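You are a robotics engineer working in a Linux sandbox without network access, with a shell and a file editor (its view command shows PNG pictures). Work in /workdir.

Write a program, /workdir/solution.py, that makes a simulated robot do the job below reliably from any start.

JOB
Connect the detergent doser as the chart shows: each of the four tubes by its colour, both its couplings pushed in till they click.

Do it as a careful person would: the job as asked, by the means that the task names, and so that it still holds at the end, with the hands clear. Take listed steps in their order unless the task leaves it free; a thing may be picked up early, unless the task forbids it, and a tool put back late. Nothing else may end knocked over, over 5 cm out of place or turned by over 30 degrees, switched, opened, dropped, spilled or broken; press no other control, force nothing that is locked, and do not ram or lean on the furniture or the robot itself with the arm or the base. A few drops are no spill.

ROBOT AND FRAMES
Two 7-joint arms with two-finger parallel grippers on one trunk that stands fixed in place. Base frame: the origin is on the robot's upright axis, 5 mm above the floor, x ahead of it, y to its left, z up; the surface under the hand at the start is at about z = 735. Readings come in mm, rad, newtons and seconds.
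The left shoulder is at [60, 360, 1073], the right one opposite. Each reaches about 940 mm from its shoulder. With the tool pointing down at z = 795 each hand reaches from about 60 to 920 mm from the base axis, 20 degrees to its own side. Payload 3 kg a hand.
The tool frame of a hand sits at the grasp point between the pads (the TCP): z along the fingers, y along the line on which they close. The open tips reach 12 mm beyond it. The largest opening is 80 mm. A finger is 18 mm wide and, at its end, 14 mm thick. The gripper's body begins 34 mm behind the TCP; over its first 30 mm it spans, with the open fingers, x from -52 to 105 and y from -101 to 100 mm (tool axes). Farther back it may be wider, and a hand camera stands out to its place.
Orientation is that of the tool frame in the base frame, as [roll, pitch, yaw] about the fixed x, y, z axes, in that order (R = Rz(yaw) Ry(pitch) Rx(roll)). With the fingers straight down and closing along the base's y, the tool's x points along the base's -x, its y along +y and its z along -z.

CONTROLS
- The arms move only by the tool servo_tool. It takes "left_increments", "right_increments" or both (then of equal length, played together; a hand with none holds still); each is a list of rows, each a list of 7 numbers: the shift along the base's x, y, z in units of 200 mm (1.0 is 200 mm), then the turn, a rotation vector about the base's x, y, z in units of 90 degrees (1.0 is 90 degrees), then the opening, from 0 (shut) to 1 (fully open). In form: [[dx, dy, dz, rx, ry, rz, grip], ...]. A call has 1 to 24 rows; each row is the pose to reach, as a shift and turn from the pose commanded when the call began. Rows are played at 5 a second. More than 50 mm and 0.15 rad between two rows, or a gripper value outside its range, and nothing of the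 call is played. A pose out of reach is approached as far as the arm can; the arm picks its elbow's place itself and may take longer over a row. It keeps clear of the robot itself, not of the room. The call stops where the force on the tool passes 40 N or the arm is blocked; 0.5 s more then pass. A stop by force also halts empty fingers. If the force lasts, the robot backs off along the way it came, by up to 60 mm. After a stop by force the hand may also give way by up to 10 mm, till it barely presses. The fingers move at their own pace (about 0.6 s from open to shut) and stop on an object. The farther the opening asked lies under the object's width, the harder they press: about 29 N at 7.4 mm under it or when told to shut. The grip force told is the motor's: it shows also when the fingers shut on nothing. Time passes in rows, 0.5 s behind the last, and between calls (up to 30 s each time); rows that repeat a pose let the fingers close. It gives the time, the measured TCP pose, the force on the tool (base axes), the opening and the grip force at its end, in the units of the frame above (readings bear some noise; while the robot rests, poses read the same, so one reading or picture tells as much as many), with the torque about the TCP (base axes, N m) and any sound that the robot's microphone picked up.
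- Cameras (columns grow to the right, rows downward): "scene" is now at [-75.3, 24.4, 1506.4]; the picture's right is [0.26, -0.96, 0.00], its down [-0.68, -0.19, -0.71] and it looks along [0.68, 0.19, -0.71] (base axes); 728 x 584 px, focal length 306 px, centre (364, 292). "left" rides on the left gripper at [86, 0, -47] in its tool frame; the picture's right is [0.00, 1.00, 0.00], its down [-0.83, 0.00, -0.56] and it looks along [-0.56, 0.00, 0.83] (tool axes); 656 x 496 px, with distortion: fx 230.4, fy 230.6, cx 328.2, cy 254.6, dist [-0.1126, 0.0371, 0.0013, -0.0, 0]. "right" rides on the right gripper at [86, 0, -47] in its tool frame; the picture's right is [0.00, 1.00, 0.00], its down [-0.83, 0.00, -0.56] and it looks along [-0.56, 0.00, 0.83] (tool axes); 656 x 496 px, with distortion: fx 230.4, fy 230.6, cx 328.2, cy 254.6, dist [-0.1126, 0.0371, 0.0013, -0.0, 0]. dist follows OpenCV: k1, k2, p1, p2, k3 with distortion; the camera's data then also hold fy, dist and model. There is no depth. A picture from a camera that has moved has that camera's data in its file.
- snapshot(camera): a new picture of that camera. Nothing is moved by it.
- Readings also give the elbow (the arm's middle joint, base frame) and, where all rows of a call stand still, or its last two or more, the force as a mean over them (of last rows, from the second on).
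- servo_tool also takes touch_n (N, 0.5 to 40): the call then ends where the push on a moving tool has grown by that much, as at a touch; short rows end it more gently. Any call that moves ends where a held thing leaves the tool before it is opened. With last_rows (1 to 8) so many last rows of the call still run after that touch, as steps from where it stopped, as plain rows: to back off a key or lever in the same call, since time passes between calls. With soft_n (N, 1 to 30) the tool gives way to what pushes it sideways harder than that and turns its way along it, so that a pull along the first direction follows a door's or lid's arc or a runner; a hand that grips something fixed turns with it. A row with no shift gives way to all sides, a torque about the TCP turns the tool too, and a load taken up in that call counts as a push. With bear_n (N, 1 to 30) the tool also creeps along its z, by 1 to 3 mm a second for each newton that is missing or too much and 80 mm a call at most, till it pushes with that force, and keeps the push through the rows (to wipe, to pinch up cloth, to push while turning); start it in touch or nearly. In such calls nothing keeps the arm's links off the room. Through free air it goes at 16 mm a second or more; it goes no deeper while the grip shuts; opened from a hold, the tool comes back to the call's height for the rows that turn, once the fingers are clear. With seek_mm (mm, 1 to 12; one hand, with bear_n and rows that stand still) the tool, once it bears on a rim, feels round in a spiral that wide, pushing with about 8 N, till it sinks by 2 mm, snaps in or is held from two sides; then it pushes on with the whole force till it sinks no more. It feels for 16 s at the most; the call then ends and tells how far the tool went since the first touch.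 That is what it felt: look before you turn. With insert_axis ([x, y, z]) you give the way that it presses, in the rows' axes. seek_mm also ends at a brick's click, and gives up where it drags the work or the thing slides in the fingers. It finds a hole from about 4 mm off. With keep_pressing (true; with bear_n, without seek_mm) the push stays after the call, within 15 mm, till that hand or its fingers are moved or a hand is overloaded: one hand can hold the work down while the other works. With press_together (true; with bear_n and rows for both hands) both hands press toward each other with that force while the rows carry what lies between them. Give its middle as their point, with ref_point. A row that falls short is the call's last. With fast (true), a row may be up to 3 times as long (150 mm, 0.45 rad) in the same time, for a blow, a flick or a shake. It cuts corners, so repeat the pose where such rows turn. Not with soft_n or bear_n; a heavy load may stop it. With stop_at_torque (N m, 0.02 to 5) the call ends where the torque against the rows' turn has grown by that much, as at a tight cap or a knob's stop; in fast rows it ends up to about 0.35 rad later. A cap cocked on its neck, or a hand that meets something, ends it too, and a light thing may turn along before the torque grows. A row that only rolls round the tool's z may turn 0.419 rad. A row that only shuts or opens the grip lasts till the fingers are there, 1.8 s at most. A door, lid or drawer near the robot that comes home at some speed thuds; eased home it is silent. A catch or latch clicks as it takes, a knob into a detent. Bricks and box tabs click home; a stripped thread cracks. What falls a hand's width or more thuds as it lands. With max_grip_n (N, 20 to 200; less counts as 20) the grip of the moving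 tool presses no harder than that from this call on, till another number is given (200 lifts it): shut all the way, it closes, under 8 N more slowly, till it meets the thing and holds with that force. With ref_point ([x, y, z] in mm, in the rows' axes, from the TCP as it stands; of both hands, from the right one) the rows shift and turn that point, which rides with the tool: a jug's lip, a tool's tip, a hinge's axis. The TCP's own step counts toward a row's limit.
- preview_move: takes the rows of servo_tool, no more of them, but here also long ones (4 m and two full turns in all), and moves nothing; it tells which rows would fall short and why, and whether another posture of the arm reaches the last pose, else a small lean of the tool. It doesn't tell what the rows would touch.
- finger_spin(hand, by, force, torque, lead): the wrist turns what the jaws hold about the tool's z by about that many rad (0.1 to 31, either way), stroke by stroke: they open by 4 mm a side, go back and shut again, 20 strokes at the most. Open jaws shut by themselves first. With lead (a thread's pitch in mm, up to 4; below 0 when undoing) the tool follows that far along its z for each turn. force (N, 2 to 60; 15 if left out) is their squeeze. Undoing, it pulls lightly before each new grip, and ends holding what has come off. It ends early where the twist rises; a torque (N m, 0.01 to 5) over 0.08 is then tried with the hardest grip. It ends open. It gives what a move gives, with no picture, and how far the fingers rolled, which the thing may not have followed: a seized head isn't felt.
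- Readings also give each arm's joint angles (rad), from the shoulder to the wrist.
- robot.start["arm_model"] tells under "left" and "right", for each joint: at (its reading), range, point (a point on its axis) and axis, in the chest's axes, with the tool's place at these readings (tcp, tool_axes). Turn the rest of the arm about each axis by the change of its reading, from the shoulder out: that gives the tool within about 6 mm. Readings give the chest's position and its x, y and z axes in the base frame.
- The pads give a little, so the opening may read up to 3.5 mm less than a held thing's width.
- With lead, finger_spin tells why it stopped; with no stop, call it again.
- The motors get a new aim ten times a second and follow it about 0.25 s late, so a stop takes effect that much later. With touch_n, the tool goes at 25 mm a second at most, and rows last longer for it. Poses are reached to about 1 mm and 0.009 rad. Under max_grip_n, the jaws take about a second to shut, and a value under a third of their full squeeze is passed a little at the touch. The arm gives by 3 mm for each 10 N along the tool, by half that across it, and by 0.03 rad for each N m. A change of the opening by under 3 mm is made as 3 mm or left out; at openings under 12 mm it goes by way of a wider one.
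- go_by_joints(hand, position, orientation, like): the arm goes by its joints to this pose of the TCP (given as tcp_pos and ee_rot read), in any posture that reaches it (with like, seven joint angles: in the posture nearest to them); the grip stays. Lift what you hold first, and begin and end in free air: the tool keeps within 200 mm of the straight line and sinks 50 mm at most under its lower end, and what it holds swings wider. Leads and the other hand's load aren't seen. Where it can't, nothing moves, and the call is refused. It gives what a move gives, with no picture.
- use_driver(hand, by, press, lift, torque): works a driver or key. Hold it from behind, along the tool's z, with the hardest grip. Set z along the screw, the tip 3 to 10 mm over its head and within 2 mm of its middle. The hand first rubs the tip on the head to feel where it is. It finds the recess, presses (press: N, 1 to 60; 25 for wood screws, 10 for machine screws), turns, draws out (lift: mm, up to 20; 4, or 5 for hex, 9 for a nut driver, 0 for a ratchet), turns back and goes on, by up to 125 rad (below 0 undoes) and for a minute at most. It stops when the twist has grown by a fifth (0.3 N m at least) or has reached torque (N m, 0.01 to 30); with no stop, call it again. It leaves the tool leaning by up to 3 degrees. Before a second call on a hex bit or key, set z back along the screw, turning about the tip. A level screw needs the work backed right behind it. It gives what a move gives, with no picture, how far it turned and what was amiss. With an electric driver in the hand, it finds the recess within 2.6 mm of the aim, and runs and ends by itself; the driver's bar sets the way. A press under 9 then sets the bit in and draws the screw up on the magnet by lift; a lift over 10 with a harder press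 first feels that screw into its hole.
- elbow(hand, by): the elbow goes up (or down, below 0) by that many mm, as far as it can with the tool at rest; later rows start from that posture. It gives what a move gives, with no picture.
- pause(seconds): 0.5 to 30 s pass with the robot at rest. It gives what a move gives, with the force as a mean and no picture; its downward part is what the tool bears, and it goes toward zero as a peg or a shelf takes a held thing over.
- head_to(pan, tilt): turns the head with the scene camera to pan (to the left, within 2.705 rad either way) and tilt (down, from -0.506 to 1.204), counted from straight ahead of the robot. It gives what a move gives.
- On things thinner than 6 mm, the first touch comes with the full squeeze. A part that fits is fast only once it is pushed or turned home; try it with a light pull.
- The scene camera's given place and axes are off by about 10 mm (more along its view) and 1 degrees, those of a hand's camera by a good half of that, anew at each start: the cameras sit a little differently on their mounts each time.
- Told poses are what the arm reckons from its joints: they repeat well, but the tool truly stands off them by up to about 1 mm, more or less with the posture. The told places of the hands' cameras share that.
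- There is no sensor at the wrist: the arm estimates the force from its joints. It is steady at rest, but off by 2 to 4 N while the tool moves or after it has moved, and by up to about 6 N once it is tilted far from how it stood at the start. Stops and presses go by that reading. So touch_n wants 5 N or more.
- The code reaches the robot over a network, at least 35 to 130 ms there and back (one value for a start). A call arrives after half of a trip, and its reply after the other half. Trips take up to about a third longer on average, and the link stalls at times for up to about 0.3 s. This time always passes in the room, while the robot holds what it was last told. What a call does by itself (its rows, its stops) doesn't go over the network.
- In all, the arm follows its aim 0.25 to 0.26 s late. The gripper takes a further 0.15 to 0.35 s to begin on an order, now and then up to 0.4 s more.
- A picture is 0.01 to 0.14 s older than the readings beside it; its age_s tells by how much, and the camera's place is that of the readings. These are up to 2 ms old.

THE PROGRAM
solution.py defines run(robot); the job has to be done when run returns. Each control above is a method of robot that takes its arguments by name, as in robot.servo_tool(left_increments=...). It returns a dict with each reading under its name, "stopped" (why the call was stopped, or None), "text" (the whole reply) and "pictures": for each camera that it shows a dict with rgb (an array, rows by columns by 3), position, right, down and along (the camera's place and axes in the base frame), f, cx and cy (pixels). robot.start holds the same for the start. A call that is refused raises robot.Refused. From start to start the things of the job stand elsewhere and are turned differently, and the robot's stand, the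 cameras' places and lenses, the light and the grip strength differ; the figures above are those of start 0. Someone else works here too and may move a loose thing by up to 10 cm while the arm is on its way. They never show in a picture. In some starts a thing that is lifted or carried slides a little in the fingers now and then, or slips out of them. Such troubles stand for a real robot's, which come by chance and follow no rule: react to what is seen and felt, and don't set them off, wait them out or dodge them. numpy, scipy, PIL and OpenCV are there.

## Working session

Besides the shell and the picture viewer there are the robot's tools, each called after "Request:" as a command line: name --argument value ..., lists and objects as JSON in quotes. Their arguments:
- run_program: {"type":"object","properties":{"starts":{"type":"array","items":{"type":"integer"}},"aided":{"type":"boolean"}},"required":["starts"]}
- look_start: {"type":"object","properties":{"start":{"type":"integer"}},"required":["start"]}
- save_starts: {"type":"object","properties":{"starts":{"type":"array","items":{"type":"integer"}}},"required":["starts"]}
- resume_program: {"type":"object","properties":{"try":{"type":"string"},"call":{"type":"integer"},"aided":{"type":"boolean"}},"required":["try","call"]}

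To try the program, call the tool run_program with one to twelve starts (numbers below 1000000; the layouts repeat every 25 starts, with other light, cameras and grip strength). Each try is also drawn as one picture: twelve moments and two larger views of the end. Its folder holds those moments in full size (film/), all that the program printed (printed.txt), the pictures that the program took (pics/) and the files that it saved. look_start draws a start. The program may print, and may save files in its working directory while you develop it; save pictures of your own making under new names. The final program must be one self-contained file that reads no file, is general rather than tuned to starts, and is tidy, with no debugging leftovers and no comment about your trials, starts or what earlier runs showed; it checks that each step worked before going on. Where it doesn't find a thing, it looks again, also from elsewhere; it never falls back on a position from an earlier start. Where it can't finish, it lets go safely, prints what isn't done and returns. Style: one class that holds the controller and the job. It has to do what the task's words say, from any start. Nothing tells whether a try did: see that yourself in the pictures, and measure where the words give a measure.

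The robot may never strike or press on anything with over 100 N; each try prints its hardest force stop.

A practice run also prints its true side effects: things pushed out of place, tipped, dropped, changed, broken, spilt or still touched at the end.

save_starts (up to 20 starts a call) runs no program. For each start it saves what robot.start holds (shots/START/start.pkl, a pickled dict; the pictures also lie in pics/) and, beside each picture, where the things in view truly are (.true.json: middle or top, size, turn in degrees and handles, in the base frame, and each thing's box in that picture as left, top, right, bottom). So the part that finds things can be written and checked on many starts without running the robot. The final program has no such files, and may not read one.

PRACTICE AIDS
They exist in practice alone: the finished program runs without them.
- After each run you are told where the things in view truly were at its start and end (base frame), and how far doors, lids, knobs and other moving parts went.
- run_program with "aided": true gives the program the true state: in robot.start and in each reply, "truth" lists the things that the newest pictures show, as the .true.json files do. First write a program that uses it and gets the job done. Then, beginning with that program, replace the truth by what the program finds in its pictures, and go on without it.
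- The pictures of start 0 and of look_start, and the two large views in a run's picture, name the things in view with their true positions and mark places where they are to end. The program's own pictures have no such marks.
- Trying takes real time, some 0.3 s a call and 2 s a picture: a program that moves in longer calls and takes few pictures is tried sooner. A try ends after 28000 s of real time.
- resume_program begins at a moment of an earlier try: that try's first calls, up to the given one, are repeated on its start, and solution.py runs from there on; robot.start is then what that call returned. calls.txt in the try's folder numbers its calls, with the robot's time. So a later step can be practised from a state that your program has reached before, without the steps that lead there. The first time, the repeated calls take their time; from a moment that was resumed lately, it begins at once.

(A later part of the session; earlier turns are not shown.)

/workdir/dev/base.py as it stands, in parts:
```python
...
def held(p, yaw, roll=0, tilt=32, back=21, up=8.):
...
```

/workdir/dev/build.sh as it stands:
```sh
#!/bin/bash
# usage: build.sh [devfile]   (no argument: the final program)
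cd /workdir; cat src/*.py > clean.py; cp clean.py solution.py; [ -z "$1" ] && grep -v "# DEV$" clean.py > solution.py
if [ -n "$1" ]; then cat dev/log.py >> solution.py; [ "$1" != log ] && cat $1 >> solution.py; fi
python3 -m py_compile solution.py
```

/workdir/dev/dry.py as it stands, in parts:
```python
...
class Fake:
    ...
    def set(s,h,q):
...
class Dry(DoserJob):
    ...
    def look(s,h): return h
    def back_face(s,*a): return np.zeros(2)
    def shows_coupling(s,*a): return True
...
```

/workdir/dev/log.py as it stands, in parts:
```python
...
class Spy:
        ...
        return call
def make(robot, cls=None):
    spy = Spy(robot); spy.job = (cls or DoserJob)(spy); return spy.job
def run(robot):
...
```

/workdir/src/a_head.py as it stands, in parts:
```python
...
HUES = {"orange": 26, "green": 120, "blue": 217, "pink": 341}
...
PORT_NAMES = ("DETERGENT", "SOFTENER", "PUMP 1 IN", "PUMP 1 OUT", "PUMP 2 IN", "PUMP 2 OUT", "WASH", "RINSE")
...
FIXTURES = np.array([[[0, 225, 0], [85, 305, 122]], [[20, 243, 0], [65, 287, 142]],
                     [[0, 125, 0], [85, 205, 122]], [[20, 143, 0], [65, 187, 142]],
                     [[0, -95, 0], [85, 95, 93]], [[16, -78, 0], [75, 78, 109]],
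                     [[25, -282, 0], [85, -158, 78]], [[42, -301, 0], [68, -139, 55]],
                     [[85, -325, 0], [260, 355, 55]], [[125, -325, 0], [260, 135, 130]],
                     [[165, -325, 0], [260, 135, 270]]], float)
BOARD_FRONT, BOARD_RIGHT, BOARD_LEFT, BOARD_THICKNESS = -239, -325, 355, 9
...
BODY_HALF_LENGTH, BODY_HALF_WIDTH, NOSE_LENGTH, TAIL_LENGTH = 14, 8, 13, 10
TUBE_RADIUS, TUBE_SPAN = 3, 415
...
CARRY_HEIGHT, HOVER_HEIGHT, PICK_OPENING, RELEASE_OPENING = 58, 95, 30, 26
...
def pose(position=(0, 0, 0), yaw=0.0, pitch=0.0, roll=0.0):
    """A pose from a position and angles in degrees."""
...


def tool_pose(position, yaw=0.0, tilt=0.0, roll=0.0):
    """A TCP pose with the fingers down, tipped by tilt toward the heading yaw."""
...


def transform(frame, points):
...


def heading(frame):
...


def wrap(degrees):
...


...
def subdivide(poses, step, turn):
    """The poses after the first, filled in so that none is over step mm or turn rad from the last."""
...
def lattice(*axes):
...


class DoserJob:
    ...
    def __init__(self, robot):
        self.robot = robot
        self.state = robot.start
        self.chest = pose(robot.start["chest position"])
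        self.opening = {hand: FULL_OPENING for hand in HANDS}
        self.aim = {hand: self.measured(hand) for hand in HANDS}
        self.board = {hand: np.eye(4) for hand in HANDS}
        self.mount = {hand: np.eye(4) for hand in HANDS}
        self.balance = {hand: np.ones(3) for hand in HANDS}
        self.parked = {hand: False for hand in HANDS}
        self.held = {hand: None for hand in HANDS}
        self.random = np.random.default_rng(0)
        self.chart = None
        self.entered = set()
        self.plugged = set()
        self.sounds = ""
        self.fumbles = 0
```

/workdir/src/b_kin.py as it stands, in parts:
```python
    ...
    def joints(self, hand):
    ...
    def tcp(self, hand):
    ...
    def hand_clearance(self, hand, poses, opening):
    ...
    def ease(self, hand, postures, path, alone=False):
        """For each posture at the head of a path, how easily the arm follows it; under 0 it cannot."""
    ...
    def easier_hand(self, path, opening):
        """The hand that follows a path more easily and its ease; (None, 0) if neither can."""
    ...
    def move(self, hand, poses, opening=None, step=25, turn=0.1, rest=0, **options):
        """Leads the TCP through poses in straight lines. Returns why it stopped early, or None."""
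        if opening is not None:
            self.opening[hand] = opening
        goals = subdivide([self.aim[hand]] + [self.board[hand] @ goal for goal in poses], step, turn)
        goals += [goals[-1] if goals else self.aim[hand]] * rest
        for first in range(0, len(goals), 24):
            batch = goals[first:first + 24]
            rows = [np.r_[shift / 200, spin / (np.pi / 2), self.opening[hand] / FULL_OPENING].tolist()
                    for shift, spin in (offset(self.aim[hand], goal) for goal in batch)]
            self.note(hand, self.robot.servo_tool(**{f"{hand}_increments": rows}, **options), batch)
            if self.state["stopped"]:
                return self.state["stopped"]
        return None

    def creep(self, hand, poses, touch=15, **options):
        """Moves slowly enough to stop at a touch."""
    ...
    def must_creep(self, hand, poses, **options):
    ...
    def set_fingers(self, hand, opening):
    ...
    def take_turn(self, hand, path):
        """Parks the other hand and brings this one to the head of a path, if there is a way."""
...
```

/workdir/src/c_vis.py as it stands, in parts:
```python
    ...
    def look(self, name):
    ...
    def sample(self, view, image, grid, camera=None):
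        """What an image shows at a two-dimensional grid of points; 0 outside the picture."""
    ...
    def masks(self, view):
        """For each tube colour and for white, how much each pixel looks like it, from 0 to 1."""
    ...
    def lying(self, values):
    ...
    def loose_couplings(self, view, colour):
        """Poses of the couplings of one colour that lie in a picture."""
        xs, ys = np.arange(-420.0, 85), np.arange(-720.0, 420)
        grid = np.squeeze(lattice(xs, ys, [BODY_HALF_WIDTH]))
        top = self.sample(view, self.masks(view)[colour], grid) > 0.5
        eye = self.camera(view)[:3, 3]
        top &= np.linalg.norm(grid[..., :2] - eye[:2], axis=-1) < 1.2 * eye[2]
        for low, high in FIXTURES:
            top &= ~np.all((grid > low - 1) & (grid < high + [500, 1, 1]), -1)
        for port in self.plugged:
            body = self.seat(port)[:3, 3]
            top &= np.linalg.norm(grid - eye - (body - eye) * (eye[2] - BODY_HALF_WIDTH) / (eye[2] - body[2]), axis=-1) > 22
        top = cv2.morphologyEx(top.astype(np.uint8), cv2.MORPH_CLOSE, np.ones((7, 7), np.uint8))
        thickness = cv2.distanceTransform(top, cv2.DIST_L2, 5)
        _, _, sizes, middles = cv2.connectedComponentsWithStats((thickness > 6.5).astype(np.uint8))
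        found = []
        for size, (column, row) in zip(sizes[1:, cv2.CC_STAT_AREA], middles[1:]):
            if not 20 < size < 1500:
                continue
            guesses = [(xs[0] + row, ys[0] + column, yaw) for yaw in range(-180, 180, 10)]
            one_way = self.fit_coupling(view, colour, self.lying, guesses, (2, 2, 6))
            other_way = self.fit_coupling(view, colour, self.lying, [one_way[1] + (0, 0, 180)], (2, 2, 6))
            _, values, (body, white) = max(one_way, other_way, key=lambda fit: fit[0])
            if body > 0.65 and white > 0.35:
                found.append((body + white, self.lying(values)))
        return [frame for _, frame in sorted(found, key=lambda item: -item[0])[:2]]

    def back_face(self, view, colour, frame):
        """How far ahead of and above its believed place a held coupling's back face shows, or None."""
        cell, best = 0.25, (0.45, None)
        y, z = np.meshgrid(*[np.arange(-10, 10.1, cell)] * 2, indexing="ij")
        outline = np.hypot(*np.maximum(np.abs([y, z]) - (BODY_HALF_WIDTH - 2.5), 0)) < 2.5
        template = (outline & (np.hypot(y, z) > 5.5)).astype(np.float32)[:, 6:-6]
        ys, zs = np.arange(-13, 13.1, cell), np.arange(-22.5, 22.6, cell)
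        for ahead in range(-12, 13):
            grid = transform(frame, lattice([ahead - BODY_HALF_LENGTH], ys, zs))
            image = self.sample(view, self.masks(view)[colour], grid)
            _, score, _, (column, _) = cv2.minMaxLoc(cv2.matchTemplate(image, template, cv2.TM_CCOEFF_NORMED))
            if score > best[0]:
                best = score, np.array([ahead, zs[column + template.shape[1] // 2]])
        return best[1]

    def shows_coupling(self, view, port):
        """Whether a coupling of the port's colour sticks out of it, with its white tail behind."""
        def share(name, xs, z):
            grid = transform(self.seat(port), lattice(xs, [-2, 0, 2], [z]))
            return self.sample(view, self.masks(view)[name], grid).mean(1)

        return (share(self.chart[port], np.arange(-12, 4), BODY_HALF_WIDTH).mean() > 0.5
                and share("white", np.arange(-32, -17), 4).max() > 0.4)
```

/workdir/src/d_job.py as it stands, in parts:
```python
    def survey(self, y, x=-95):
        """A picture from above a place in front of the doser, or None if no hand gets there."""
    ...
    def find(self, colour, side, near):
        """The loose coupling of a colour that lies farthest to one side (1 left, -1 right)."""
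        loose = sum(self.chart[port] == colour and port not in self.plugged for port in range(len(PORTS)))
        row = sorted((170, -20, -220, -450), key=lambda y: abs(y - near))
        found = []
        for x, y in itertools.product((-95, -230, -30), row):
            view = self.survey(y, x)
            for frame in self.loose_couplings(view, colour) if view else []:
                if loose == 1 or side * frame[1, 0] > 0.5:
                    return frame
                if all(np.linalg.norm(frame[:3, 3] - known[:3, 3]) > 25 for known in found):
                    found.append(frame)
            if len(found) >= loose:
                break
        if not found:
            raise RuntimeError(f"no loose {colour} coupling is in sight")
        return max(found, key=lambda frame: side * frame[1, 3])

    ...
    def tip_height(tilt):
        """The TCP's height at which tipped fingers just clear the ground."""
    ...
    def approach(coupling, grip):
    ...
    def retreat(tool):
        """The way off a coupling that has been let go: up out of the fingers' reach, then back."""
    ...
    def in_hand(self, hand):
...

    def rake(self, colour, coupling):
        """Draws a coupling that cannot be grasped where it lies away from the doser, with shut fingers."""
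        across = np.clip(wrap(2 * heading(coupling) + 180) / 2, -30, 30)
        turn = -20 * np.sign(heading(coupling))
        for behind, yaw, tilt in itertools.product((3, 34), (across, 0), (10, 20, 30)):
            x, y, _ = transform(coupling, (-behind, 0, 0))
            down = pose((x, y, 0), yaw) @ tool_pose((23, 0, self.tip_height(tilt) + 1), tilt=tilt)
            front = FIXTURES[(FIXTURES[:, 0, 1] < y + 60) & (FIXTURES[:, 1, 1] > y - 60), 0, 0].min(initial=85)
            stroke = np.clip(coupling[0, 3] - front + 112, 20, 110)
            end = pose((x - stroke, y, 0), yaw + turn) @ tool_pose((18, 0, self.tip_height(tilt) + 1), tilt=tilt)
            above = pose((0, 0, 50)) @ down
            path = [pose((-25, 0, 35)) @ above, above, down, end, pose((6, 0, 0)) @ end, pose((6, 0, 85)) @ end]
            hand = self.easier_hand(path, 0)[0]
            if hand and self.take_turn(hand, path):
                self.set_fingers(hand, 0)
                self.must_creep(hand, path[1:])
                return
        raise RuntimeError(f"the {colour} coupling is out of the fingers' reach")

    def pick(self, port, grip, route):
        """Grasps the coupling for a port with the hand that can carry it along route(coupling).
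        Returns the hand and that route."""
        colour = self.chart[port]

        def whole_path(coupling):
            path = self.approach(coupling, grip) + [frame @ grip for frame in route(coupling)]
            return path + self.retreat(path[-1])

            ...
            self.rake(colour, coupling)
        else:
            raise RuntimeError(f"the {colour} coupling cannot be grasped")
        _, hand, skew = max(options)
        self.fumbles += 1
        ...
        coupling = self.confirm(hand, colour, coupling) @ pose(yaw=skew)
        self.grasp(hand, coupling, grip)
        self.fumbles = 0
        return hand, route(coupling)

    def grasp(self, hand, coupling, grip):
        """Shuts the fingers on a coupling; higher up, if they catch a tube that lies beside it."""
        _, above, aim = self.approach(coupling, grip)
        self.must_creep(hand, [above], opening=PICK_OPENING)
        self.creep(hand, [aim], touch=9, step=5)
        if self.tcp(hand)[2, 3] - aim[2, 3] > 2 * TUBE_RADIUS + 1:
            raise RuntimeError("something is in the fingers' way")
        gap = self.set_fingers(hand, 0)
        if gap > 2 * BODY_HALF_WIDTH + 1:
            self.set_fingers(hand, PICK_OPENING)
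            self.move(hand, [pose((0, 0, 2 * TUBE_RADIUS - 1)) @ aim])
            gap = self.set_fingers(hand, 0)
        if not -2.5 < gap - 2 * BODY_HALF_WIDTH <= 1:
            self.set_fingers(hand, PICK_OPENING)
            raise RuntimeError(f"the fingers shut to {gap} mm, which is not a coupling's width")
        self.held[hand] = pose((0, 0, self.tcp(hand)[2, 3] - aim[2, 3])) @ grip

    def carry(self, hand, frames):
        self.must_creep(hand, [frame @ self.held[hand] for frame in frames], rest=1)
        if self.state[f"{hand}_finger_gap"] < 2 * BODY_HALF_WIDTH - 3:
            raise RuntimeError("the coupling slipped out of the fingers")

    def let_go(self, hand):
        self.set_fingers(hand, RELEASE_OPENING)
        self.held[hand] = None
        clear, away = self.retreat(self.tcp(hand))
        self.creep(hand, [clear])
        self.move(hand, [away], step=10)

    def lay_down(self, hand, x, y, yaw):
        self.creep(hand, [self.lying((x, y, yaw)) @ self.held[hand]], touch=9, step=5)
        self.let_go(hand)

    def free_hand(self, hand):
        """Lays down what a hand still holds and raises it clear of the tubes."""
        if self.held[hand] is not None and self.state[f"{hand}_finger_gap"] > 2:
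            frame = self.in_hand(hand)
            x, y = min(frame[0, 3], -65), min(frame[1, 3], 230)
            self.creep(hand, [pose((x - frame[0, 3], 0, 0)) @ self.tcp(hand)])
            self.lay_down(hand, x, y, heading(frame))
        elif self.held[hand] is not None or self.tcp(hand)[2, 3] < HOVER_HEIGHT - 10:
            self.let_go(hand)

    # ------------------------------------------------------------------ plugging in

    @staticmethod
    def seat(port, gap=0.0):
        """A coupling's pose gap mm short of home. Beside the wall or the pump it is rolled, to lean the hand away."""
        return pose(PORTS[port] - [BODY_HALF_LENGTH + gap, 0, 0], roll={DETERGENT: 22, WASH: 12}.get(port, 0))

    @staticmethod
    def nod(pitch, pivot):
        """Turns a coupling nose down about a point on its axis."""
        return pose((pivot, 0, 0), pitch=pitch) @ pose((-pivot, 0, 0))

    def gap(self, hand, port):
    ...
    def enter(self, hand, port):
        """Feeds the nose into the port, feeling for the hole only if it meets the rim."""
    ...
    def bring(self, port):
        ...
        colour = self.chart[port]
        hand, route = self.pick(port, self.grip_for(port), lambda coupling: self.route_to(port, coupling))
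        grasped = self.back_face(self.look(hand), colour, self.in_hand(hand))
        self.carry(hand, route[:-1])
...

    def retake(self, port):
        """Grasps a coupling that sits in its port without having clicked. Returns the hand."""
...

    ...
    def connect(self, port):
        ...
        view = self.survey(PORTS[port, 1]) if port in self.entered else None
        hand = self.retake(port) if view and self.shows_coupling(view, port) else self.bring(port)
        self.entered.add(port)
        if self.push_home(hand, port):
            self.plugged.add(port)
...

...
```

```bash
cd /workdir && python3 - <<'E'
p='src/c_vis.py'; s=open(p).read()
old=s[s.index('    def back_face('):s.index('    def shows_coupling(')]
new='''    def tail_rise(self, view, colour, frame):
        """How far above its believed place a held coupling's back face shows, or None if it does not show."""
        cell, best = 0.25, (0.35, None)
        y, z = np.meshgrid(*[np.arange(-10, 10.1, cell)] * 2, indexing="ij")
        outline = np.hypot(*np.maximum(np.abs([y, z]) - (BODY_HALF_WIDTH - 2.5), 0)) < 2.5
        template = (outline & (np.hypot(y, z) > 5.5)).astype(np.float32)[:, 6:-6]
        ys, zs = np.arange(-13, 13.1, cell), np.arange(-22.5, 22.6, cell)
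        for ahead in range(-12, 13):
            grid = transform(frame, lattice([ahead - BODY_HALF_LENGTH], ys, zs))
            image = self.sample(view, self.masks(view)[colour], grid)
            _, score, _, (column, _) = cv2.minMaxLoc(cv2.matchTemplate(image, template, cv2.TM_CCOEFF_NORMED))
            if score > best[0]:
                best = score, zs[column + template.shape[1] // 2] if abs(ahead) <= 10 else None
        return best[1]

'''
s=s.replace(old,new).replace("        for port in self.plugged:\n            body","        for port in self.entered:\n            body")
open(p,'w').write(s)

p='src/b_kin.py'; s=open(p).read()
s=s.replace('''**options), batch)
''','''**options), batch)
            if self.held[hand] is not None and self.state[f"{hand}_finger_gap"] < 2 * BODY_HALF_WIDTH - 3:
                raise RuntimeError("the coupling slipped out of the fingers")
''')
open(p,'w').write(s)

p='src/a_head.py'; s=open(p).read()
s=s.replace('''        self.sounds = ""
        self.fumbles = 0
''','''        self.clutter = []
        self.sounds = ""
        self.fumbles = 0
        self.regrasps = 0
''')
open(p,'w').write(s)

p='src/d_job.py'; s=open(p).read()
s=s.replace('''        found = []
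        for x, y in itertools.product((-95, -230, -30), row):
            view = self.survey(y, x)
            for frame in self.loose_couplings(view, colour) if view else []:
''','''        found, self.clutter = [], []
        for x, y in itertools.product((-95, -230, -30), row):
            view = self.survey(y, x)
            if view is None:
                continue
            self.clutter.append((view, sum(self.masks(view)[other] for other in HUES if other != colour)))
            for frame in self.loose_couplings(view, colour):
''')
old=s[s.index('    def rake('):s.index('    def pick(')]
new='''    def rake_paths(self, coupling, behind):
        """Ways for shut fingers to hook a coupling, or its tube behind it, and draw it off the doser or the wall."""
        x, y, _ = transform(coupling, (-behind, 0, 0))
        front = FIXTURES[(FIXTURES[:, 0, 1] < y + 60) & (FIXTURES[:, 1, 1] > y - 60), 0, 0].min(initial=85)
        off_doser = (-np.clip(coupling[0, 3] - front + 112, 20, 110), 0, 0), -20 * np.sign(heading(coupling))
        across = np.clip(wrap(2 * heading(coupling) + 180) / 2, -30, 30)
        strokes = [(across, *off_doser), (0, *off_doser)]
        if coupling[1, 3] > BOARD_LEFT - 120 and abs(coupling[0, 0]) > 0.7:
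            strokes = [(yaw, (-15, -60, 0), 0) for yaw in (90, 65, 45)] + strokes
        for (yaw, stroke, turn), tilt in itertools.product(strokes, (10, 20, 30)):
            height = self.tip_height(tilt) + 1
            down = pose((x, y, 0), yaw) @ tool_pose((23, 0, height), tilt=tilt)
            end = pose(stroke) @ pose((x, y, 0), yaw + turn) @ tool_pose((18, 0, height), tilt=tilt)
            eased = pose(np.multiply(stroke, -6) / np.linalg.norm(stroke)) @ end
            yield [pose((-25, 0, 85)) @ down, pose((0, 0, 50)) @ down, down, end, eased, pose((0, 0, 85)) @ eased]

    def rake(self, colour, coupling):
        """Draws a coupling that cannot be grasped where it lies into the open."""
        for behind in (3, 34, 65):
            for path in self.rake_paths(coupling, behind):
                hand = self.easier_hand(path, 0)[0]
                if hand and self.take_turn(hand, path):
                    self.set_fingers(hand, 0)
                    if not self.creep(hand, path[1:3], touch=10):
                        self.must_creep(hand, path[3:])
                        return
                    self.must_creep(hand, [path[1], path[0]])
                    break
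        raise RuntimeError(f"the {colour} coupling is out of the fingers' reach")

    def plough(self, hand, coupling, grip):
        """Shoves aside what lies against a coupling: the fingers come down in line with it and run up beside it."""
        for first, last in ((-32, 10), (-60, 10), (40, -10)):
            start, end = (coupling @ pose((along, 0, 2 * TUBE_RADIUS)) @ grip for along in (first, last))
            path = [self.tcp(hand), pose((0, 0, 20)) @ self.tcp(hand), pose((0, 0, 28)) @ start, start, end]
            if self.hand_clearance(hand, path, PICK_OPENING) > 2 and self.ease(hand, self.joints(hand)[None], path) > 0:
                self.must_creep(hand, path[1:3])
                if not self.creep(hand, [start], touch=9, step=5):
                    self.creep(hand, [end], touch=9)
                    self.set_fingers(hand, PICK_OPENING + 14)
                    return

'''
s=s.replace(old,new)
s=s.replace('''        self.grasp(hand, coupling, grip)
        self.fumbles = 0
''','''        if not self.grasp(hand, coupling, grip):
            self.plough(hand, coupling, grip)
            raise RuntimeError(f"something lay against the {colour} coupling")
        self.fumbles = 0
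''')
old=s[s.index('    def grasp('):s.index('    def let_go(')]
new='''    def grasp(self, hand, coupling, grip):
        """Shuts the fingers on a coupling; higher up, if they catch a tube beside it. Returns whether they hold it."""
        _, above, aim = self.approach(coupling, grip)
        self.must_creep(hand, [above], opening=PICK_OPENING)
        self.creep(hand, [aim], touch=9, step=5)
        short = self.tcp(hand)[2, 3] - aim[2, 3]
        if short > 2 * TUBE_RADIUS + 1:
            return False
        for lift in (short + 0.5, max(short + 1, 2 * TUBE_RADIUS - 1)):
            if lift > 1:
                self.move(hand, [pose((0, 0, lift)) @ aim])
            if -2.5 < self.set_fingers(hand, 0) - 2 * BODY_HALF_WIDTH <= 1:
                self.held[hand] = pose((0, 0, self.tcp(hand)[2, 3] - aim[2, 3])) @ grip
                return True
            print("   gap", self.state[f"{hand}_finger_gap"], lift)  # DEV
            self.set_fingers(hand, PICK_OPENING)
        return False

    def carry(self, hand, frames):
        self.must_creep(hand, [frame @ self.held[hand] for frame in frames], rest=1)

'''
s=s.replace(old,new)
old=s[s.index('    def let_go('):s.index('    # ------------------------------------------------------------------ plugging in')]
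new='''    def let_go(self, hand):
        self.held[hand] = None
        self.set_fingers(hand, max(RELEASE_OPENING, self.opening[hand]))
        clear, away = self.retreat(self.tcp(hand))
        self.creep(hand, [clear])
        self.move(hand, [away], step=10)

    def lay_down(self, hand, x, y, yaw):
        down = self.lying((x, y, yaw)) @ self.held[hand]
        self.creep(hand, [pose((0, 0, 22)) @ down, down], touch=9, step=5)
        self.let_go(hand)

    def free_spot(self, frame):
        """The place near a held coupling where the last search saw the least of the other tubes."""
        def cost(spot):
            grid = transform(pose((*spot, 0), heading(frame)), lattice(range(-36, 31, 2), range(-44, 45, 2), [6]))
            covered = max((self.sample(view, mask, grid).mean() for view, mask in self.clutter), default=0)
            return covered + np.linalg.norm(spot - frame[:2, 3]) / 1500

        xs = min(frame[0, 3], -65) - np.arange(0, 61, 10)
        ys = np.minimum(frame[1, 3] + np.arange(-40, 41, 10), BOARD_LEFT - 120)
        return min(lattice(xs, ys).reshape(-1, 2), key=cost)

    def free_hand(self, hand):
        """Lays down what a hand still holds and raises it clear of the tubes."""
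        if self.held[hand] is not None and self.state[f"{hand}_finger_gap"] > 2 * BODY_HALF_WIDTH - 3:
            frame = self.in_hand(hand)
            self.creep(hand, [pose((min(0, -65 - frame[0, 3]), 0, 0)) @ self.tcp(hand)])
            self.lay_down(hand, *self.free_spot(frame), heading(frame))
        elif self.held[hand] is not None or self.tcp(hand)[2, 3] < HOVER_HEIGHT - 10:
            self.let_go(hand)

'''
s=s.replace(old,new)
old=s[s.index('        grasped = self.back_face'):s.index('    def retake(')]
new='''        grasped = self.tail_rise(self.look(hand), colour, self.in_hand(hand))
        self.carry(hand, route[:-1])
        rise = self.tail_rise(self.look(hand), colour, self.in_hand(hand))
        print("   back face", grasped, rise)  # DEV
        if self.regrasps < 2 and (rise is None or not max(grasped or 0, 0) - 2.3 < rise < 5.5):
            self.regrasps += 1
            raise RuntimeError(f"the {colour} coupling sits askew in the fingers")
        self.regrasps = 0
        self.allow_for_tail(hand, np.clip(rise or 0, -3, 7))
        self.sounds = ""
        self.entered.add(port)
        self.enter(hand, port)
        return hand

'''
s=s.replace(old,new)
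s=s.replace('''        self.grasp(hand, coupling, grip)
        return hand
''','''        if not self.grasp(hand, coupling, grip):
            raise RuntimeError(f"the coupling in {PORT_NAMES[port]} cannot be grasped")
        return hand
''')
s=s.replace('''else self.bring(port)
        self.entered.add(port)
''','''else self.bring(port)
''')
open(p,'w').write(s)
E
sed -i 's/def back_face(s,\*a): return np.zeros(2)/def tail_rise(s,*a): return 0\n    def masks(s,v): return {c:0 for c in HUES}/' dev/dry.py
cat > dev/inject.py <<'E'

# ---- fault injection (development only)
class Faulty(DoserJob):
    def __init__(s, robot):
        super().__init__(robot); s.rng = np.random.default_rng(int(robot.start['pictures']['left']['rgb'].sum()) % 100000); s.done = set(); s.port = None
    def bring(s, port):
        s.port = port; s.fault = None
        if port not in s.done:
            s.done.add(port); s.fault = s.rng.choice(FAULTS)
        return super().bring(port)
    def draw_aside(s, port):
        s.fault = None; return super().draw_aside(port)
    def drop(s, hand):
        print('  INJECT drop at', s.in_hand(hand)[:3, 3], round(heading(s.in_hand(hand))))
        s.set_fingers(hand, 26); s.move(hand, [pose((0, 0, 16)) @ s.tcp(hand)]); s.set_fingers(hand, 0)
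    def carry(s, hand, frames):
        if s.fault == 'drop':
            s.fault = None; fs = subdivide([s.in_hand(hand)] + frames, 10, 0.1)
            super().carry(hand, fs[:s.rng.integers(max(4, len(fs) // 3), len(fs) + 1)]); s.drop(hand)
        super().carry(hand, frames)
        if s.fault == 'askew':
            s.fault = None; raise RuntimeError('INJECT askew')
    def push_home(s, hand, port):
        if s.fault == 'half':
            s.fault = None; print('  INJECT half'); s.move(hand, [s.tcp(hand)]); return False
        return super().push_home(hand, port)
    def allow_for_tail(s, hand, rise):
        super().allow_for_tail(hand, rise)
        if s.fault == 'miss':
            s.fault = None; a = s.rng.uniform(0, 7); d = 3.5 * np.array([0, np.cos(a), np.sin(a)]); print('  INJECT miss', d); s.held[hand] = pose(d) @ s.held[hand]
FAULTS = ['drop', 'drop', 'drop', 'askew', 'half', 'miss', None, None]
def run(robot):
    make(robot, Faulty).run()
E
dev/build.sh dev/inject.py && bash dev/dryall.sh 2>&1 | tail -60
```

```text
 0    sim 314 calls 149 hops 46 cpu 9 
 1    sim 321 calls 152 hops 49 cpu 10 
 2    sim 312 calls 148 hops 45 cpu 10 
 3    sim 331 calls 157 hops 54 cpu 10 
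 4    sim 306 calls 145 hops 42 cpu 10 
 5    sim 312 calls 148 hops 45 cpu 10 
 6    sim 316 calls 150 hops 47 cpu 10 
 7    CLEAR swing left 1    sim 331 calls 157 hops 54 cpu 10 
 8    sim 310 calls 147 hops 44 cpu 10 
 9    sim 308 calls 146 hops 43 cpu 10 
 10    sim 337 calls 160 hops 57 cpu 10 
 11    sim 318 calls 151 hops 48 cpu 10
```

```bash
cd /workdir && python3 - <<'E'
p='dev/log.py'; s=open(p).read()
s=s.replace("def make(robot, cls=None):\n    spy = Spy(robot);","""import builtins
SPY = []
def print(*a, **k):
    if 'file' in k or not SPY: return builtins.print(*a, **k)
    builtins.print(f'#{SPY[0].n} >>', *a, file=SPY[0].f, flush=True)
    if any(w in str(a[0]) for w in ('Setback', 'All ', 'Not ', 'INJECT', 'REFUSED')): builtins.print(f'#{SPY[0].n}', ' '.join(map(str, a))[:75])
def make(robot, cls=None):
    spy = Spy(robot); SPY.append(spy);""")
open(p,'w').write(s)
E
dev/build.sh dev/inject.py
```

```text
(no output)
```

Request:
run_program --starts '[50,51,52,53,54,55,56,57]' --aided true

```text
start 50: the program ran to its end; ended at 563 s after 306 calls; force stops 0; side effects: none; picture: runs/011_start50/film.png
truly, at the start (base frame, mm): green tube middle [486.0, 177.0, 759.0]; green coupling middle [468.0, 389.0, 763.0], turned -92.0 degrees; green coupling middle [504.0, -35.0, 763.0], turned -126.0 degrees; blue tube middle [528.0, 241.0, 759.0]; blue coupling middle [510.0, 453.0, 763.0], turned -104.0 degrees; blue coupling middle [546.0, 29.0, 763.0], turned -101.0 degrees; orange tube middle [580.0, 185.0, 759.0]; orange coupling middle [562.0, 397.0, 763.0], turned -91.0 degrees; orange coupling middle [598.0, -27.0, 763.0], turned -111.0 degrees; pink tube middle [622.0, 249.0, 759.0]; pink coupling middle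 [603.0, 461.0, 763.0], turned -104.0 degrees; pink coupling middle [640.0, 37.0, 763.0], turned -101.0 degrees; inlet block middle [760.0, 25.0, 794.0], turned -85.0 degrees; detergent canister middle [706.0, 507.0, 826.0], turned -85.0 degrees; softener canister middle [714.0, 407.0, 826.0], turned -85.0 degrees; tube chart middle [892.0, 172.0, 888.0], turned -85.0 degrees
truly, at the end (base frame, mm): green tube middle [596.0, 150.0, 786.0]; green coupling middle [677.0, 266.0, 797.0], turned 37.0 degrees; green coupling middle [721.0, 50.0, 797.0], turned -85.0 degrees; blue tube middle [560.0, 400.0, 778.0]; blue coupling middle [656.0, 503.0, 797.0], turned 93.0 degrees; blue coupling middle [674.0, 306.0, 797.0], turned -116.0 degrees; orange tube middle [598.0, 74.0, 777.0]; orange coupling middle [685.0, 172.0, 797.0], turned 24.0 degrees; orange coupling middle [725.0, -6.0, 797.0], turned -141.0 degrees; pink tube middle [571.0, 283.0, 778.0]; pink coupling middle [664.0, 403.0, 797.0], turned -84.0 degrees; pink coupling middle [681.0, 212.0, 797.0], turned -96.0 degrees
#88   INJECT drop at [ -85.8 -179.3   59. ] -33
#91 Setback: the coupling slipped out of the fingers
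#123   INJECT drop at [-39.1 164.9  41.8] 0
#126 Setback: the coupling slipped out of the fingers
#168   INJECT half
#172 Setback: PUMP 1 IN did not click
#198 Setback: INJECT askew
#233   INJECT miss [ 0.  -0.2  3.5]
#249   INJECT drop at [-170.   116.3   58.2] 39
#252 Setback: the coupling slipped out of the fingers
#306 All eight couplings clicked in as the chart shows.

start 51: the program ran to its end; ended at 732 s after 395 calls; force stops 1, the hardest at 40 N; side effects: none; picture: runs/011_start51/film.png
truly, at the start (base frame, mm): green tube middle [572.0, 121.0, 752.0]; green coupling middle [578.0, 334.0, 757.0], turned -99.0 degrees; green coupling middle [566.0, -91.0, 757.0], turned -133.0 degrees; blue tube middle [621.0, 180.0, 752.0]; blue coupling middle [627.0, 393.0, 757.0], turned -111.0 degrees; blue coupling middle [615.0, -32.0, 757.0], turned -108.0 degrees; orange tube middle [666.0, 119.0, 752.0]; orange coupling middle [672.0, 331.0, 757.0], turned -97.0 degrees; orange coupling middle [660.0, -94.0, 757.0], turned -117.0 degrees; pink tube middle [715.0, 178.0, 752.0]; pink coupling middle [721.0, 390.0, 757.0], turned -111.0 degrees; pink coupling middle [709.0, -35.0, 757.0], turned -108.0 degrees; inlet block middle [827.0, -61.0, 788.0], turned -92.0 degrees; softener canister middle [825.0, 325.0, 820.0], turned -92.0 degrees
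truly, at the end (base frame, mm): green tube middle [678.0, 81.0, 778.0]; green coupling middle [771.0, 188.0, 791.0], turned -53.0 degrees; green coupling middle [791.0, -32.0, 791.0], turned -88.0 degrees; blue tube middle [674.0, 346.0, 772.0]; blue coupling middle [778.0, 426.0, 791.0], turned 86.0 degrees; blue coupling middle [772.0, 228.0, 791.0], turned -107.0 degrees; orange tube middle [672.0, 5.0, 769.0]; orange coupling middle [769.0, 94.0, 791.0], turned -33.0 degrees; orange coupling middle [789.0, -88.0, 790.0], turned 180.0 degrees; pink tube middle [669.0, 221.0, 770.0]; pink coupling middle [775.0, 326.0, 790.0], turned -91.0 degrees; pink coupling middle [769.0, 134.0, 791.0], turned -126.0 degrees
#47   INJECT drop at [-69.  264.3  54. ] 0
#50 Setback: the coupling slipped out of the fingers
#76 Setback: something lay against the blue coupling
#124 Setback: stopped in row 3 (left hand): the force on the tool changed by as 
#166   INJECT miss [ 0.  -3.5  0.5]
#202   INJECT drop at [-114.4  -99.9   58.5] 38
#205 Setback: the coupling slipped out of the fingers
#239 Setback: INJECT askew
#273   INJECT drop at [-61.6  26.3  50.9] 0
#276 Setback: the coupling slipped out of the fingers
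#289 Setback: something lay against the green coupling
#302 Setback: something lay against the green coupling
#319 Setback: the green coupling is out of the fingers' reach
#348   INJECT drop at [-134.3 -213.3   57.2] 0
#351 Setback: the coupling slipped out of the fingers
#366 Setback: the green coupling sits askew in the fingers
#395 All eight couplings clicked in as the chart shows.

start 52: the program ran to its end; ended at 581 s after 322 calls; force stops 0; side effects: none; picture: runs/011_start52/film.png
truly, at the start (base frame, mm): green tube middle [517.0, 136.0, 759.0]; green coupling middle [492.0, 347.0, 763.0], turned -91.0 degrees; green coupling middle [540.0, -75.0, 763.0], turned -125.0 degrees; blue tube middle [556.0, 201.0, 759.0]; blue coupling middle [532.0, 412.0, 763.0], turned -103.0 degrees; blue coupling middle [580.0, -10.0, 763.0], turned -100.0 degrees; orange tube middle [610.0, 146.0, 759.0]; orange coupling middle [586.0, 357.0, 763.0], turned -89.0 degrees; orange coupling middle [634.0, -65.0, 763.0], turned -109.0 degrees; pink tube middle [650.0, 211.0, 759.0]; pink coupling middle [626.0, 422.0, 763.0], turned -103.0 degrees; pink coupling middle [674.0, 0.0, 763.0], turned -100.0 degrees; softener canister middle [738.0, 372.0, 826.0], turned -84.0 degrees; detergent canister middle [727.0, 472.0, 826.0], turned -84.0 degrees
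truly, at the end (base frame, mm): green tube middle [627.0, 110.0, 782.0]; green coupling middle [705.0, 229.0, 797.0], turned 23.0 degrees; green coupling middle [754.0, 14.0, 797.0], turned -84.0 degrees; blue tube middle [584.0, 360.0, 779.0]; blue coupling middle [677.0, 466.0, 797.0], turned 95.0 degrees; blue coupling middle [700.0, 269.0, 797.0], turned 143.0 degrees; orange tube middle [632.0, 33.0, 775.0]; orange coupling middle [716.0, 136.0, 797.0], turned 4.0 degrees; orange coupling middle [761.0, -41.0, 797.0], turned -163.0 degrees; pink tube middle [596.0, 260.0, 775.0]; pink coupling middle [689.0, 367.0, 797.0], turned 11.0 degrees; pink coupling middle [711.0, 176.0, 797.0], turned -158.0 degrees
#110   INJECT drop at [-59.4 179.3  57.7] 16
#113 Setback: the coupling slipped out of the fingers
#149   INJECT drop at [-141.3   10.5   57.3] -6
#152 Setback: the coupling slipped out of the fingers
#205   INJECT drop at [-150.3 -335.7   58. ] -27
#208 Setback: the coupling slipped out of the fingers
#238   INJECT drop at [-153.9  101.2   58.7] 17
#241 Setback: the coupling slipped out of the fingers
#256 Setback: the green coupling sits askew in the fingers
#291   INJECT drop at [-148.3 -221.6   58.6] -6
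#294 Setback: the coupling slipped out of the fingers
#322 All eight couplings clicked in as the chart shows.

start 53: the program ran to its end; ended at 504 s after 276 calls; force stops 0; side effects: none; picture: runs/011_start53/film.png
truly, at the start (base frame, mm): green tube middle [585.0, 86.0, 746.0]; green coupling middle [583.0, 299.0, 750.0], turned -97.0 degrees; green coupling middle [586.0, -126.0, 750.0], turned -131.0 degrees; blue tube middle [631.0, 147.0, 746.0]; blue coupling middle [630.0, 359.0, 750.0], turned -109.0 degrees; blue coupling middle [633.0, -66.0, 750.0], turned -106.0 degrees; orange tube middle [679.0, 87.0, 746.0]; orange coupling middle [677.0, 299.0, 750.0], turned -95.0 degrees; orange coupling middle [680.0, -126.0, 750.0], turned -115.0 degrees; pink tube middle [725.0, 147.0, 746.0]; pink coupling middle [724.0, 360.0, 750.0], turned -109.0 degrees; pink coupling middle [727.0, -65.0, 750.0], turned -106.0 degrees; softener canister middle [830.0, 298.0, 813.0], turned -90.0 degrees; detergent canister middle [830.0, 398.0, 813.0], turned -90.0 degrees; inlet block middle [845.0, -87.0, 781.0], turned -90.0 degrees
truly, at the end (base frame, mm): green tube middle [693.0, 50.0, 770.0]; green coupling middle [783.0, 160.0, 784.0], turned 29.0 degrees; green coupling middle [809.0, -59.0, 784.0], turned -89.0 degrees; blue tube middle [676.0, 303.0, 766.0]; blue coupling middle [781.0, 398.0, 784.0], turned 89.0 degrees; blue coupling middle [782.0, 200.0, 784.0], turned 146.0 degrees; orange tube middle [689.0, -26.0, 763.0]; orange coupling middle [782.0, 66.0, 784.0], turned 8.0 degrees; orange coupling middle [808.0, -115.0, 784.0], turned 177.0 degrees; pink tube middle [677.0, 204.0, 763.0]; pink coupling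 middle [782.0, 298.0, 784.0], turned 16.0 degrees; pink coupling middle [783.0, 106.0, 784.0], turned 171.0 degrees
#98   INJECT miss [0.  3.1 1.6]
#114 Setback: INJECT askew
#189   INJECT drop at [ -66.4 -264.6   55.2] 0
#192 Setback: the coupling slipped out of the fingers
#229   INJECT miss [ 0.  -2.4 -2.6]
#276 All eight couplings clicked in as the chart shows.

start 54: the program ran to its end; ended at 598 s after 302 calls; force stops 0; side effects: none; picture: runs/011_start54/film.png
truly, at the start (base frame, mm): green tube middle [507.0, 183.0, 758.0]; green coupling middle [499.0, 395.0, 762.0], turned -95.0 degrees; green coupling middle [514.0, -29.0, 762.0], turned -129.0 degrees; blue tube middle [551.0, 245.0, 758.0]; blue coupling middle [543.0, 457.0, 762.0], turned -107.0 degrees; blue coupling middle [559.0, 32.0, 762.0], turned -104.0 degrees; orange tube middle [601.0, 186.0, 758.0]; orange coupling middle [592.0, 399.0, 762.0], turned -93.0 degrees; orange coupling middle [608.0, -26.0, 762.0], turned -113.0 degrees; pink tube middle [645.0, 248.0, 758.0]; pink coupling middle [637.0, 460.0, 762.0], turned -107.0 degrees; pink coupling middle [653.0, 36.0, 762.0], turned -104.0 degrees; softener canister middle [746.0, 402.0, 825.0], turned -88.0 degrees; detergent canister middle [742.0, 502.0, 825.0], turned -88.0 degrees; inlet block middle [772.0, 18.0, 793.0], turned -88.0 degrees; dosing pump middle [752.0, 237.0, 809.0], turned -88.0 degrees
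truly, at the end (base frame, mm): green tube middle [615.0, 149.0, 782.0]; green coupling middle [701.0, 262.0, 796.0], turned 95.0 degrees; green coupling middle [733.0, 44.0, 797.0], turned -79.0 degrees; blue tube middle [592.0, 403.0, 777.0]; blue coupling middle [692.0, 500.0, 796.0], turned 90.0 degrees; blue coupling middle [700.0, 302.0, 796.0], turned -163.0 degrees; orange tube middle [614.0, 74.0, 775.0]; orange coupling middle [704.0, 168.0, 796.0], turned 11.0 degrees; orange coupling middle [737.0, -12.0, 796.0], turned 177.0 degrees; pink tube middle [604.0, 278.0, 776.0]; pink coupling middle [696.0, 400.0, 796.0], turned -87.0 degrees; pink coupling middle [704.0, 208.0, 796.0], turned 166.0 degrees
#45 Setback: INJECT askew
#102   INJECT drop at [-74.3 -65.9  55.5] 0
#109 Setback: the pink coupling sits askew in the fingers
#152   INJECT miss [0.  3.5 0.3]
#175   INJECT drop at [-158.4  -18.7   57.5] -50
#178 Setback: the coupling slipped out of the fingers
#232   INJECT miss [0.  0.3 3.5]
#249   INJECT drop at [-76.6  32.8  54.8] 0
#252 Setback: the coupling slipped out of the fingers
#286   INJECT miss [ 0.  -3.3  1.2]
#302 All eight couplings clicked in as the chart shows.

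start 55: the program ran to its end; ended at 551 s after 294 calls; force stops 0; side effects: none; picture: runs/011_start55/film.png
truly, at the start (base frame, mm): green tube middle [506.0, 135.0, 761.0]; green coupling middle [484.0, 347.0, 765.0], turned -91.0 degrees; green coupling middle [528.0, -76.0, 765.0], turned -125.0 degrees; blue tube middle [547.0, 200.0, 761.0]; blue coupling middle [525.0, 411.0, 765.0], turned -103.0 degrees; blue coupling middle [568.0, -12.0, 765.0], turned -100.0 degrees; orange tube middle [600.0, 145.0, 761.0]; orange coupling middle [577.0, 356.0, 765.0], turned -90.0 degrees; orange coupling middle [621.0, -66.0, 765.0], turned -109.0 degrees; pink tube middle [640.0, 209.0, 761.0]; pink coupling middle [618.0, 421.0, 765.0], turned -103.0 degrees; pink coupling middle [662.0, -2.0, 765.0], turned -100.0 degrees; detergent canister middle [720.0, 469.0, 828.0], turned -84.0 degrees; softener canister middle [730.0, 370.0, 828.0], turned -84.0 degrees; inlet block middle [782.0, -12.0, 796.0], turned -84.0 degrees; dosing pump middle [747.0, 205.0, 812.0], turned -84.0 degrees
truly, at the end (base frame, mm): green tube middle [617.0, 109.0, 786.0]; green coupling middle [695.0, 227.0, 799.0], turned -33.0 degrees; green coupling middle [743.0, 12.0, 800.0], turned -81.0 degrees; blue tube middle [577.0, 361.0, 780.0]; blue coupling middle [671.0, 464.0, 799.0], turned 94.0 degrees; blue coupling middle [691.0, 267.0, 799.0], turned 128.0 degrees; orange tube middle [620.0, 34.0, 778.0]; orange coupling middle [705.0, 134.0, 799.0], turned 55.0 degrees; orange coupling middle [748.0, -44.0, 799.0], turned 172.0 degrees; pink tube middle [590.0, 245.0, 779.0]; pink coupling middle [681.0, 364.0, 799.0], turned -84.0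 degrees; pink coupling middle [700.0, 173.0, 799.0], turned -132.0 degrees
#46 Setback: INJECT askew
#160   INJECT drop at [-76.4  60.9  54.2] 0
#163 Setback: the coupling slipped out of the fingers
#233   INJECT half
#237 Setback: PUMP 1 OUT did not click
#262   INJECT drop at [ -89.4 -202.3   55.6] 0
#265 Setback: the coupling slipped out of the fingers
#294 All eight couplings clicked in as the chart shows.

start 56: the program ran to its end; ended at 636 s after 348 calls; force stops 0; side effects: none; picture: runs/011_start56/film.png
truly, at the start (base frame, mm): green tube middle [500.0, 125.0, 752.0]; green coupling middle [471.0, 336.0, 756.0], turned -89.0 degrees; green coupling middle [528.0, -85.0, 756.0], turned -124.0 degrees; blue tube middle [538.0, 191.0, 752.0]; blue coupling middle [510.0, 402.0, 756.0], turned -102.0 degrees; blue coupling middle [567.0, -20.0, 756.0], turned -98.0 degrees; orange tube middle [593.0, 138.0, 752.0]; orange coupling middle [564.0, 348.0, 756.0], turned -88.0 degrees; orange coupling middle [621.0, -73.0, 756.0], turned -108.0 degrees; pink tube middle [631.0, 204.0, 752.0]; pink coupling middle [603.0, 414.0, 756.0], turned -102.0 degrees; pink coupling middle [660.0, -7.0, 756.0], turned -98.0 degrees; inlet block middle [780.0, -14.0, 787.0], turned -82.0 degrees; detergent canister middle [703.0, 465.0, 819.0], turned -82.0 degrees; softener canister middle [716.0, 366.0, 819.0], turned -82.0 degrees; dosing pump middle [738.0, 203.0, 803.0], turned -82.0 degrees
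truly, at the end (base frame, mm): green tube middle [612.0, 102.0, 775.0]; green coupling middle [686.0, 223.0, 790.0], turned 33.0 degrees; green coupling middle [741.0, 10.0, 790.0], turned -82.0 degrees; blue tube middle [565.0, 353.0, 770.0]; blue coupling middle [656.0, 459.0, 790.0], turned 96.0 degrees; blue coupling middle [682.0, 263.0, 790.0], turned -131.0 degrees; orange tube middle [619.0, 27.0, 769.0]; orange coupling middle [700.0, 130.0, 790.0], turned 50.0 degrees; orange coupling middle [749.0, -46.0, 790.0], turned -143.0 degrees; pink tube middle [586.0, 233.0, 770.0]; pink coupling middle [669.0, 360.0, 790.0], turned -82.0 degrees; pink coupling middle [694.0, 169.0, 790.0], turned 155.0 degrees
#47 Setback: INJECT askew
#110 Setback: INJECT askew
#158   INJECT half
#162 Setback: SOFTENER did not click
#187 Setback: SOFTENER did not click
#212 Setback: SOFTENER did not click
#260   INJECT drop at [-96.  -84.   56.9] 0
#263 Setback: the coupling slipped out of the fingers
#315   INJECT miss [ 0.  -3.2 -1.3]
#334   INJECT miss [ 0.   3.4 -0.9]
#348 All eight couplings clicked in as the chart shows.

start 57: the program ran to its end; ended at 734 s after 384 calls; force stops 0; side effects: none; picture: runs/011_start57/film.png
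truly, at the start (base frame, mm): green tube middle [471.0, 93.0, 749.0]; green coupling middle [432.0, 302.0, 753.0], turned -87.0 degrees; green coupling middle [509.0, -116.0, 753.0], turned -121.0 degrees; blue tube middle [506.0, 160.0, 749.0]; blue coupling middle [468.0, 369.0, 753.0], turned -99.0 degrees; blue coupling middle [544.0, -49.0, 753.0], turned -96.0 degrees; orange tube middle [563.0, 110.0, 749.0]; orange coupling middle [525.0, 319.0, 753.0], turned -85.0 degrees; orange coupling middle [601.0, -99.0, 753.0], turned -105.0 degrees; pink tube middle [599.0, 177.0, 749.0]; pink coupling middle [560.0, 386.0, 753.0], turned -99.0 degrees; pink coupling middle [637.0, -32.0, 753.0], turned -96.0 degrees; detergent canister middle [658.0, 442.0, 816.0], turned -80.0 degrees; softener canister middle [676.0, 344.0, 816.0], turned -80.0 degrees; inlet block middle [757.0, -33.0, 784.0], turned -80.0 degrees; dosing pump middle [705.0, 181.0, 800.0], turned -80.0 degrees
truly, at the end (base frame, mm): green tube middle [583.0, 76.0, 774.0]; green coupling middle [652.0, 199.0, 787.0], turned 9.0 degrees; green coupling middle [716.0, -12.0, 787.0], turned -79.0 degrees; blue tube middle [524.0, 323.0, 768.0]; blue coupling middle [609.0, 433.0, 787.0], turned 98.0 degrees; blue coupling middle [645.0, 238.0, 787.0], turned -143.0 degrees; orange tube middle [592.0, 0.0, 767.0]; orange coupling middle [669.0, 107.0, 787.0], turned 30.0 degrees; orange coupling middle [725.0, -67.0, 787.0], turned -101.0 degrees; pink tube middle [546.0, 215.0, 767.0]; pink coupling middle [627.0, 335.0, 787.0], turned 59.0 degrees; pink coupling middle [662.0, 146.0, 787.0], turned 152.0 degrees
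#47   INJECT drop at [-38.8 265.1  41.5] 0
#50 Setback: the coupling slipped out of the fingers
#83 Setback: the blue coupling sits askew in the fingers
#99 Setback: the blue coupling sits askew in the fingers
#194   INJECT drop at [-75.1 167.4  54.9] 0
#197 Setback: the coupling slipped out of the fingers
#234   INJECT drop at [-110.7   30.9   55.9] 0
#237 Setback: the coupling slipped out of the fingers
#269 Setback: INJECT askew
#325   INJECT half
#329 Setback: PUMP 1 OUT did not click
#352   INJECT drop at [ -43.9 -192.    54. ] 0
#355 Setback: the coupling slipped out of the fingers
#384 All eight couplings clicked in as the chart shows.
```

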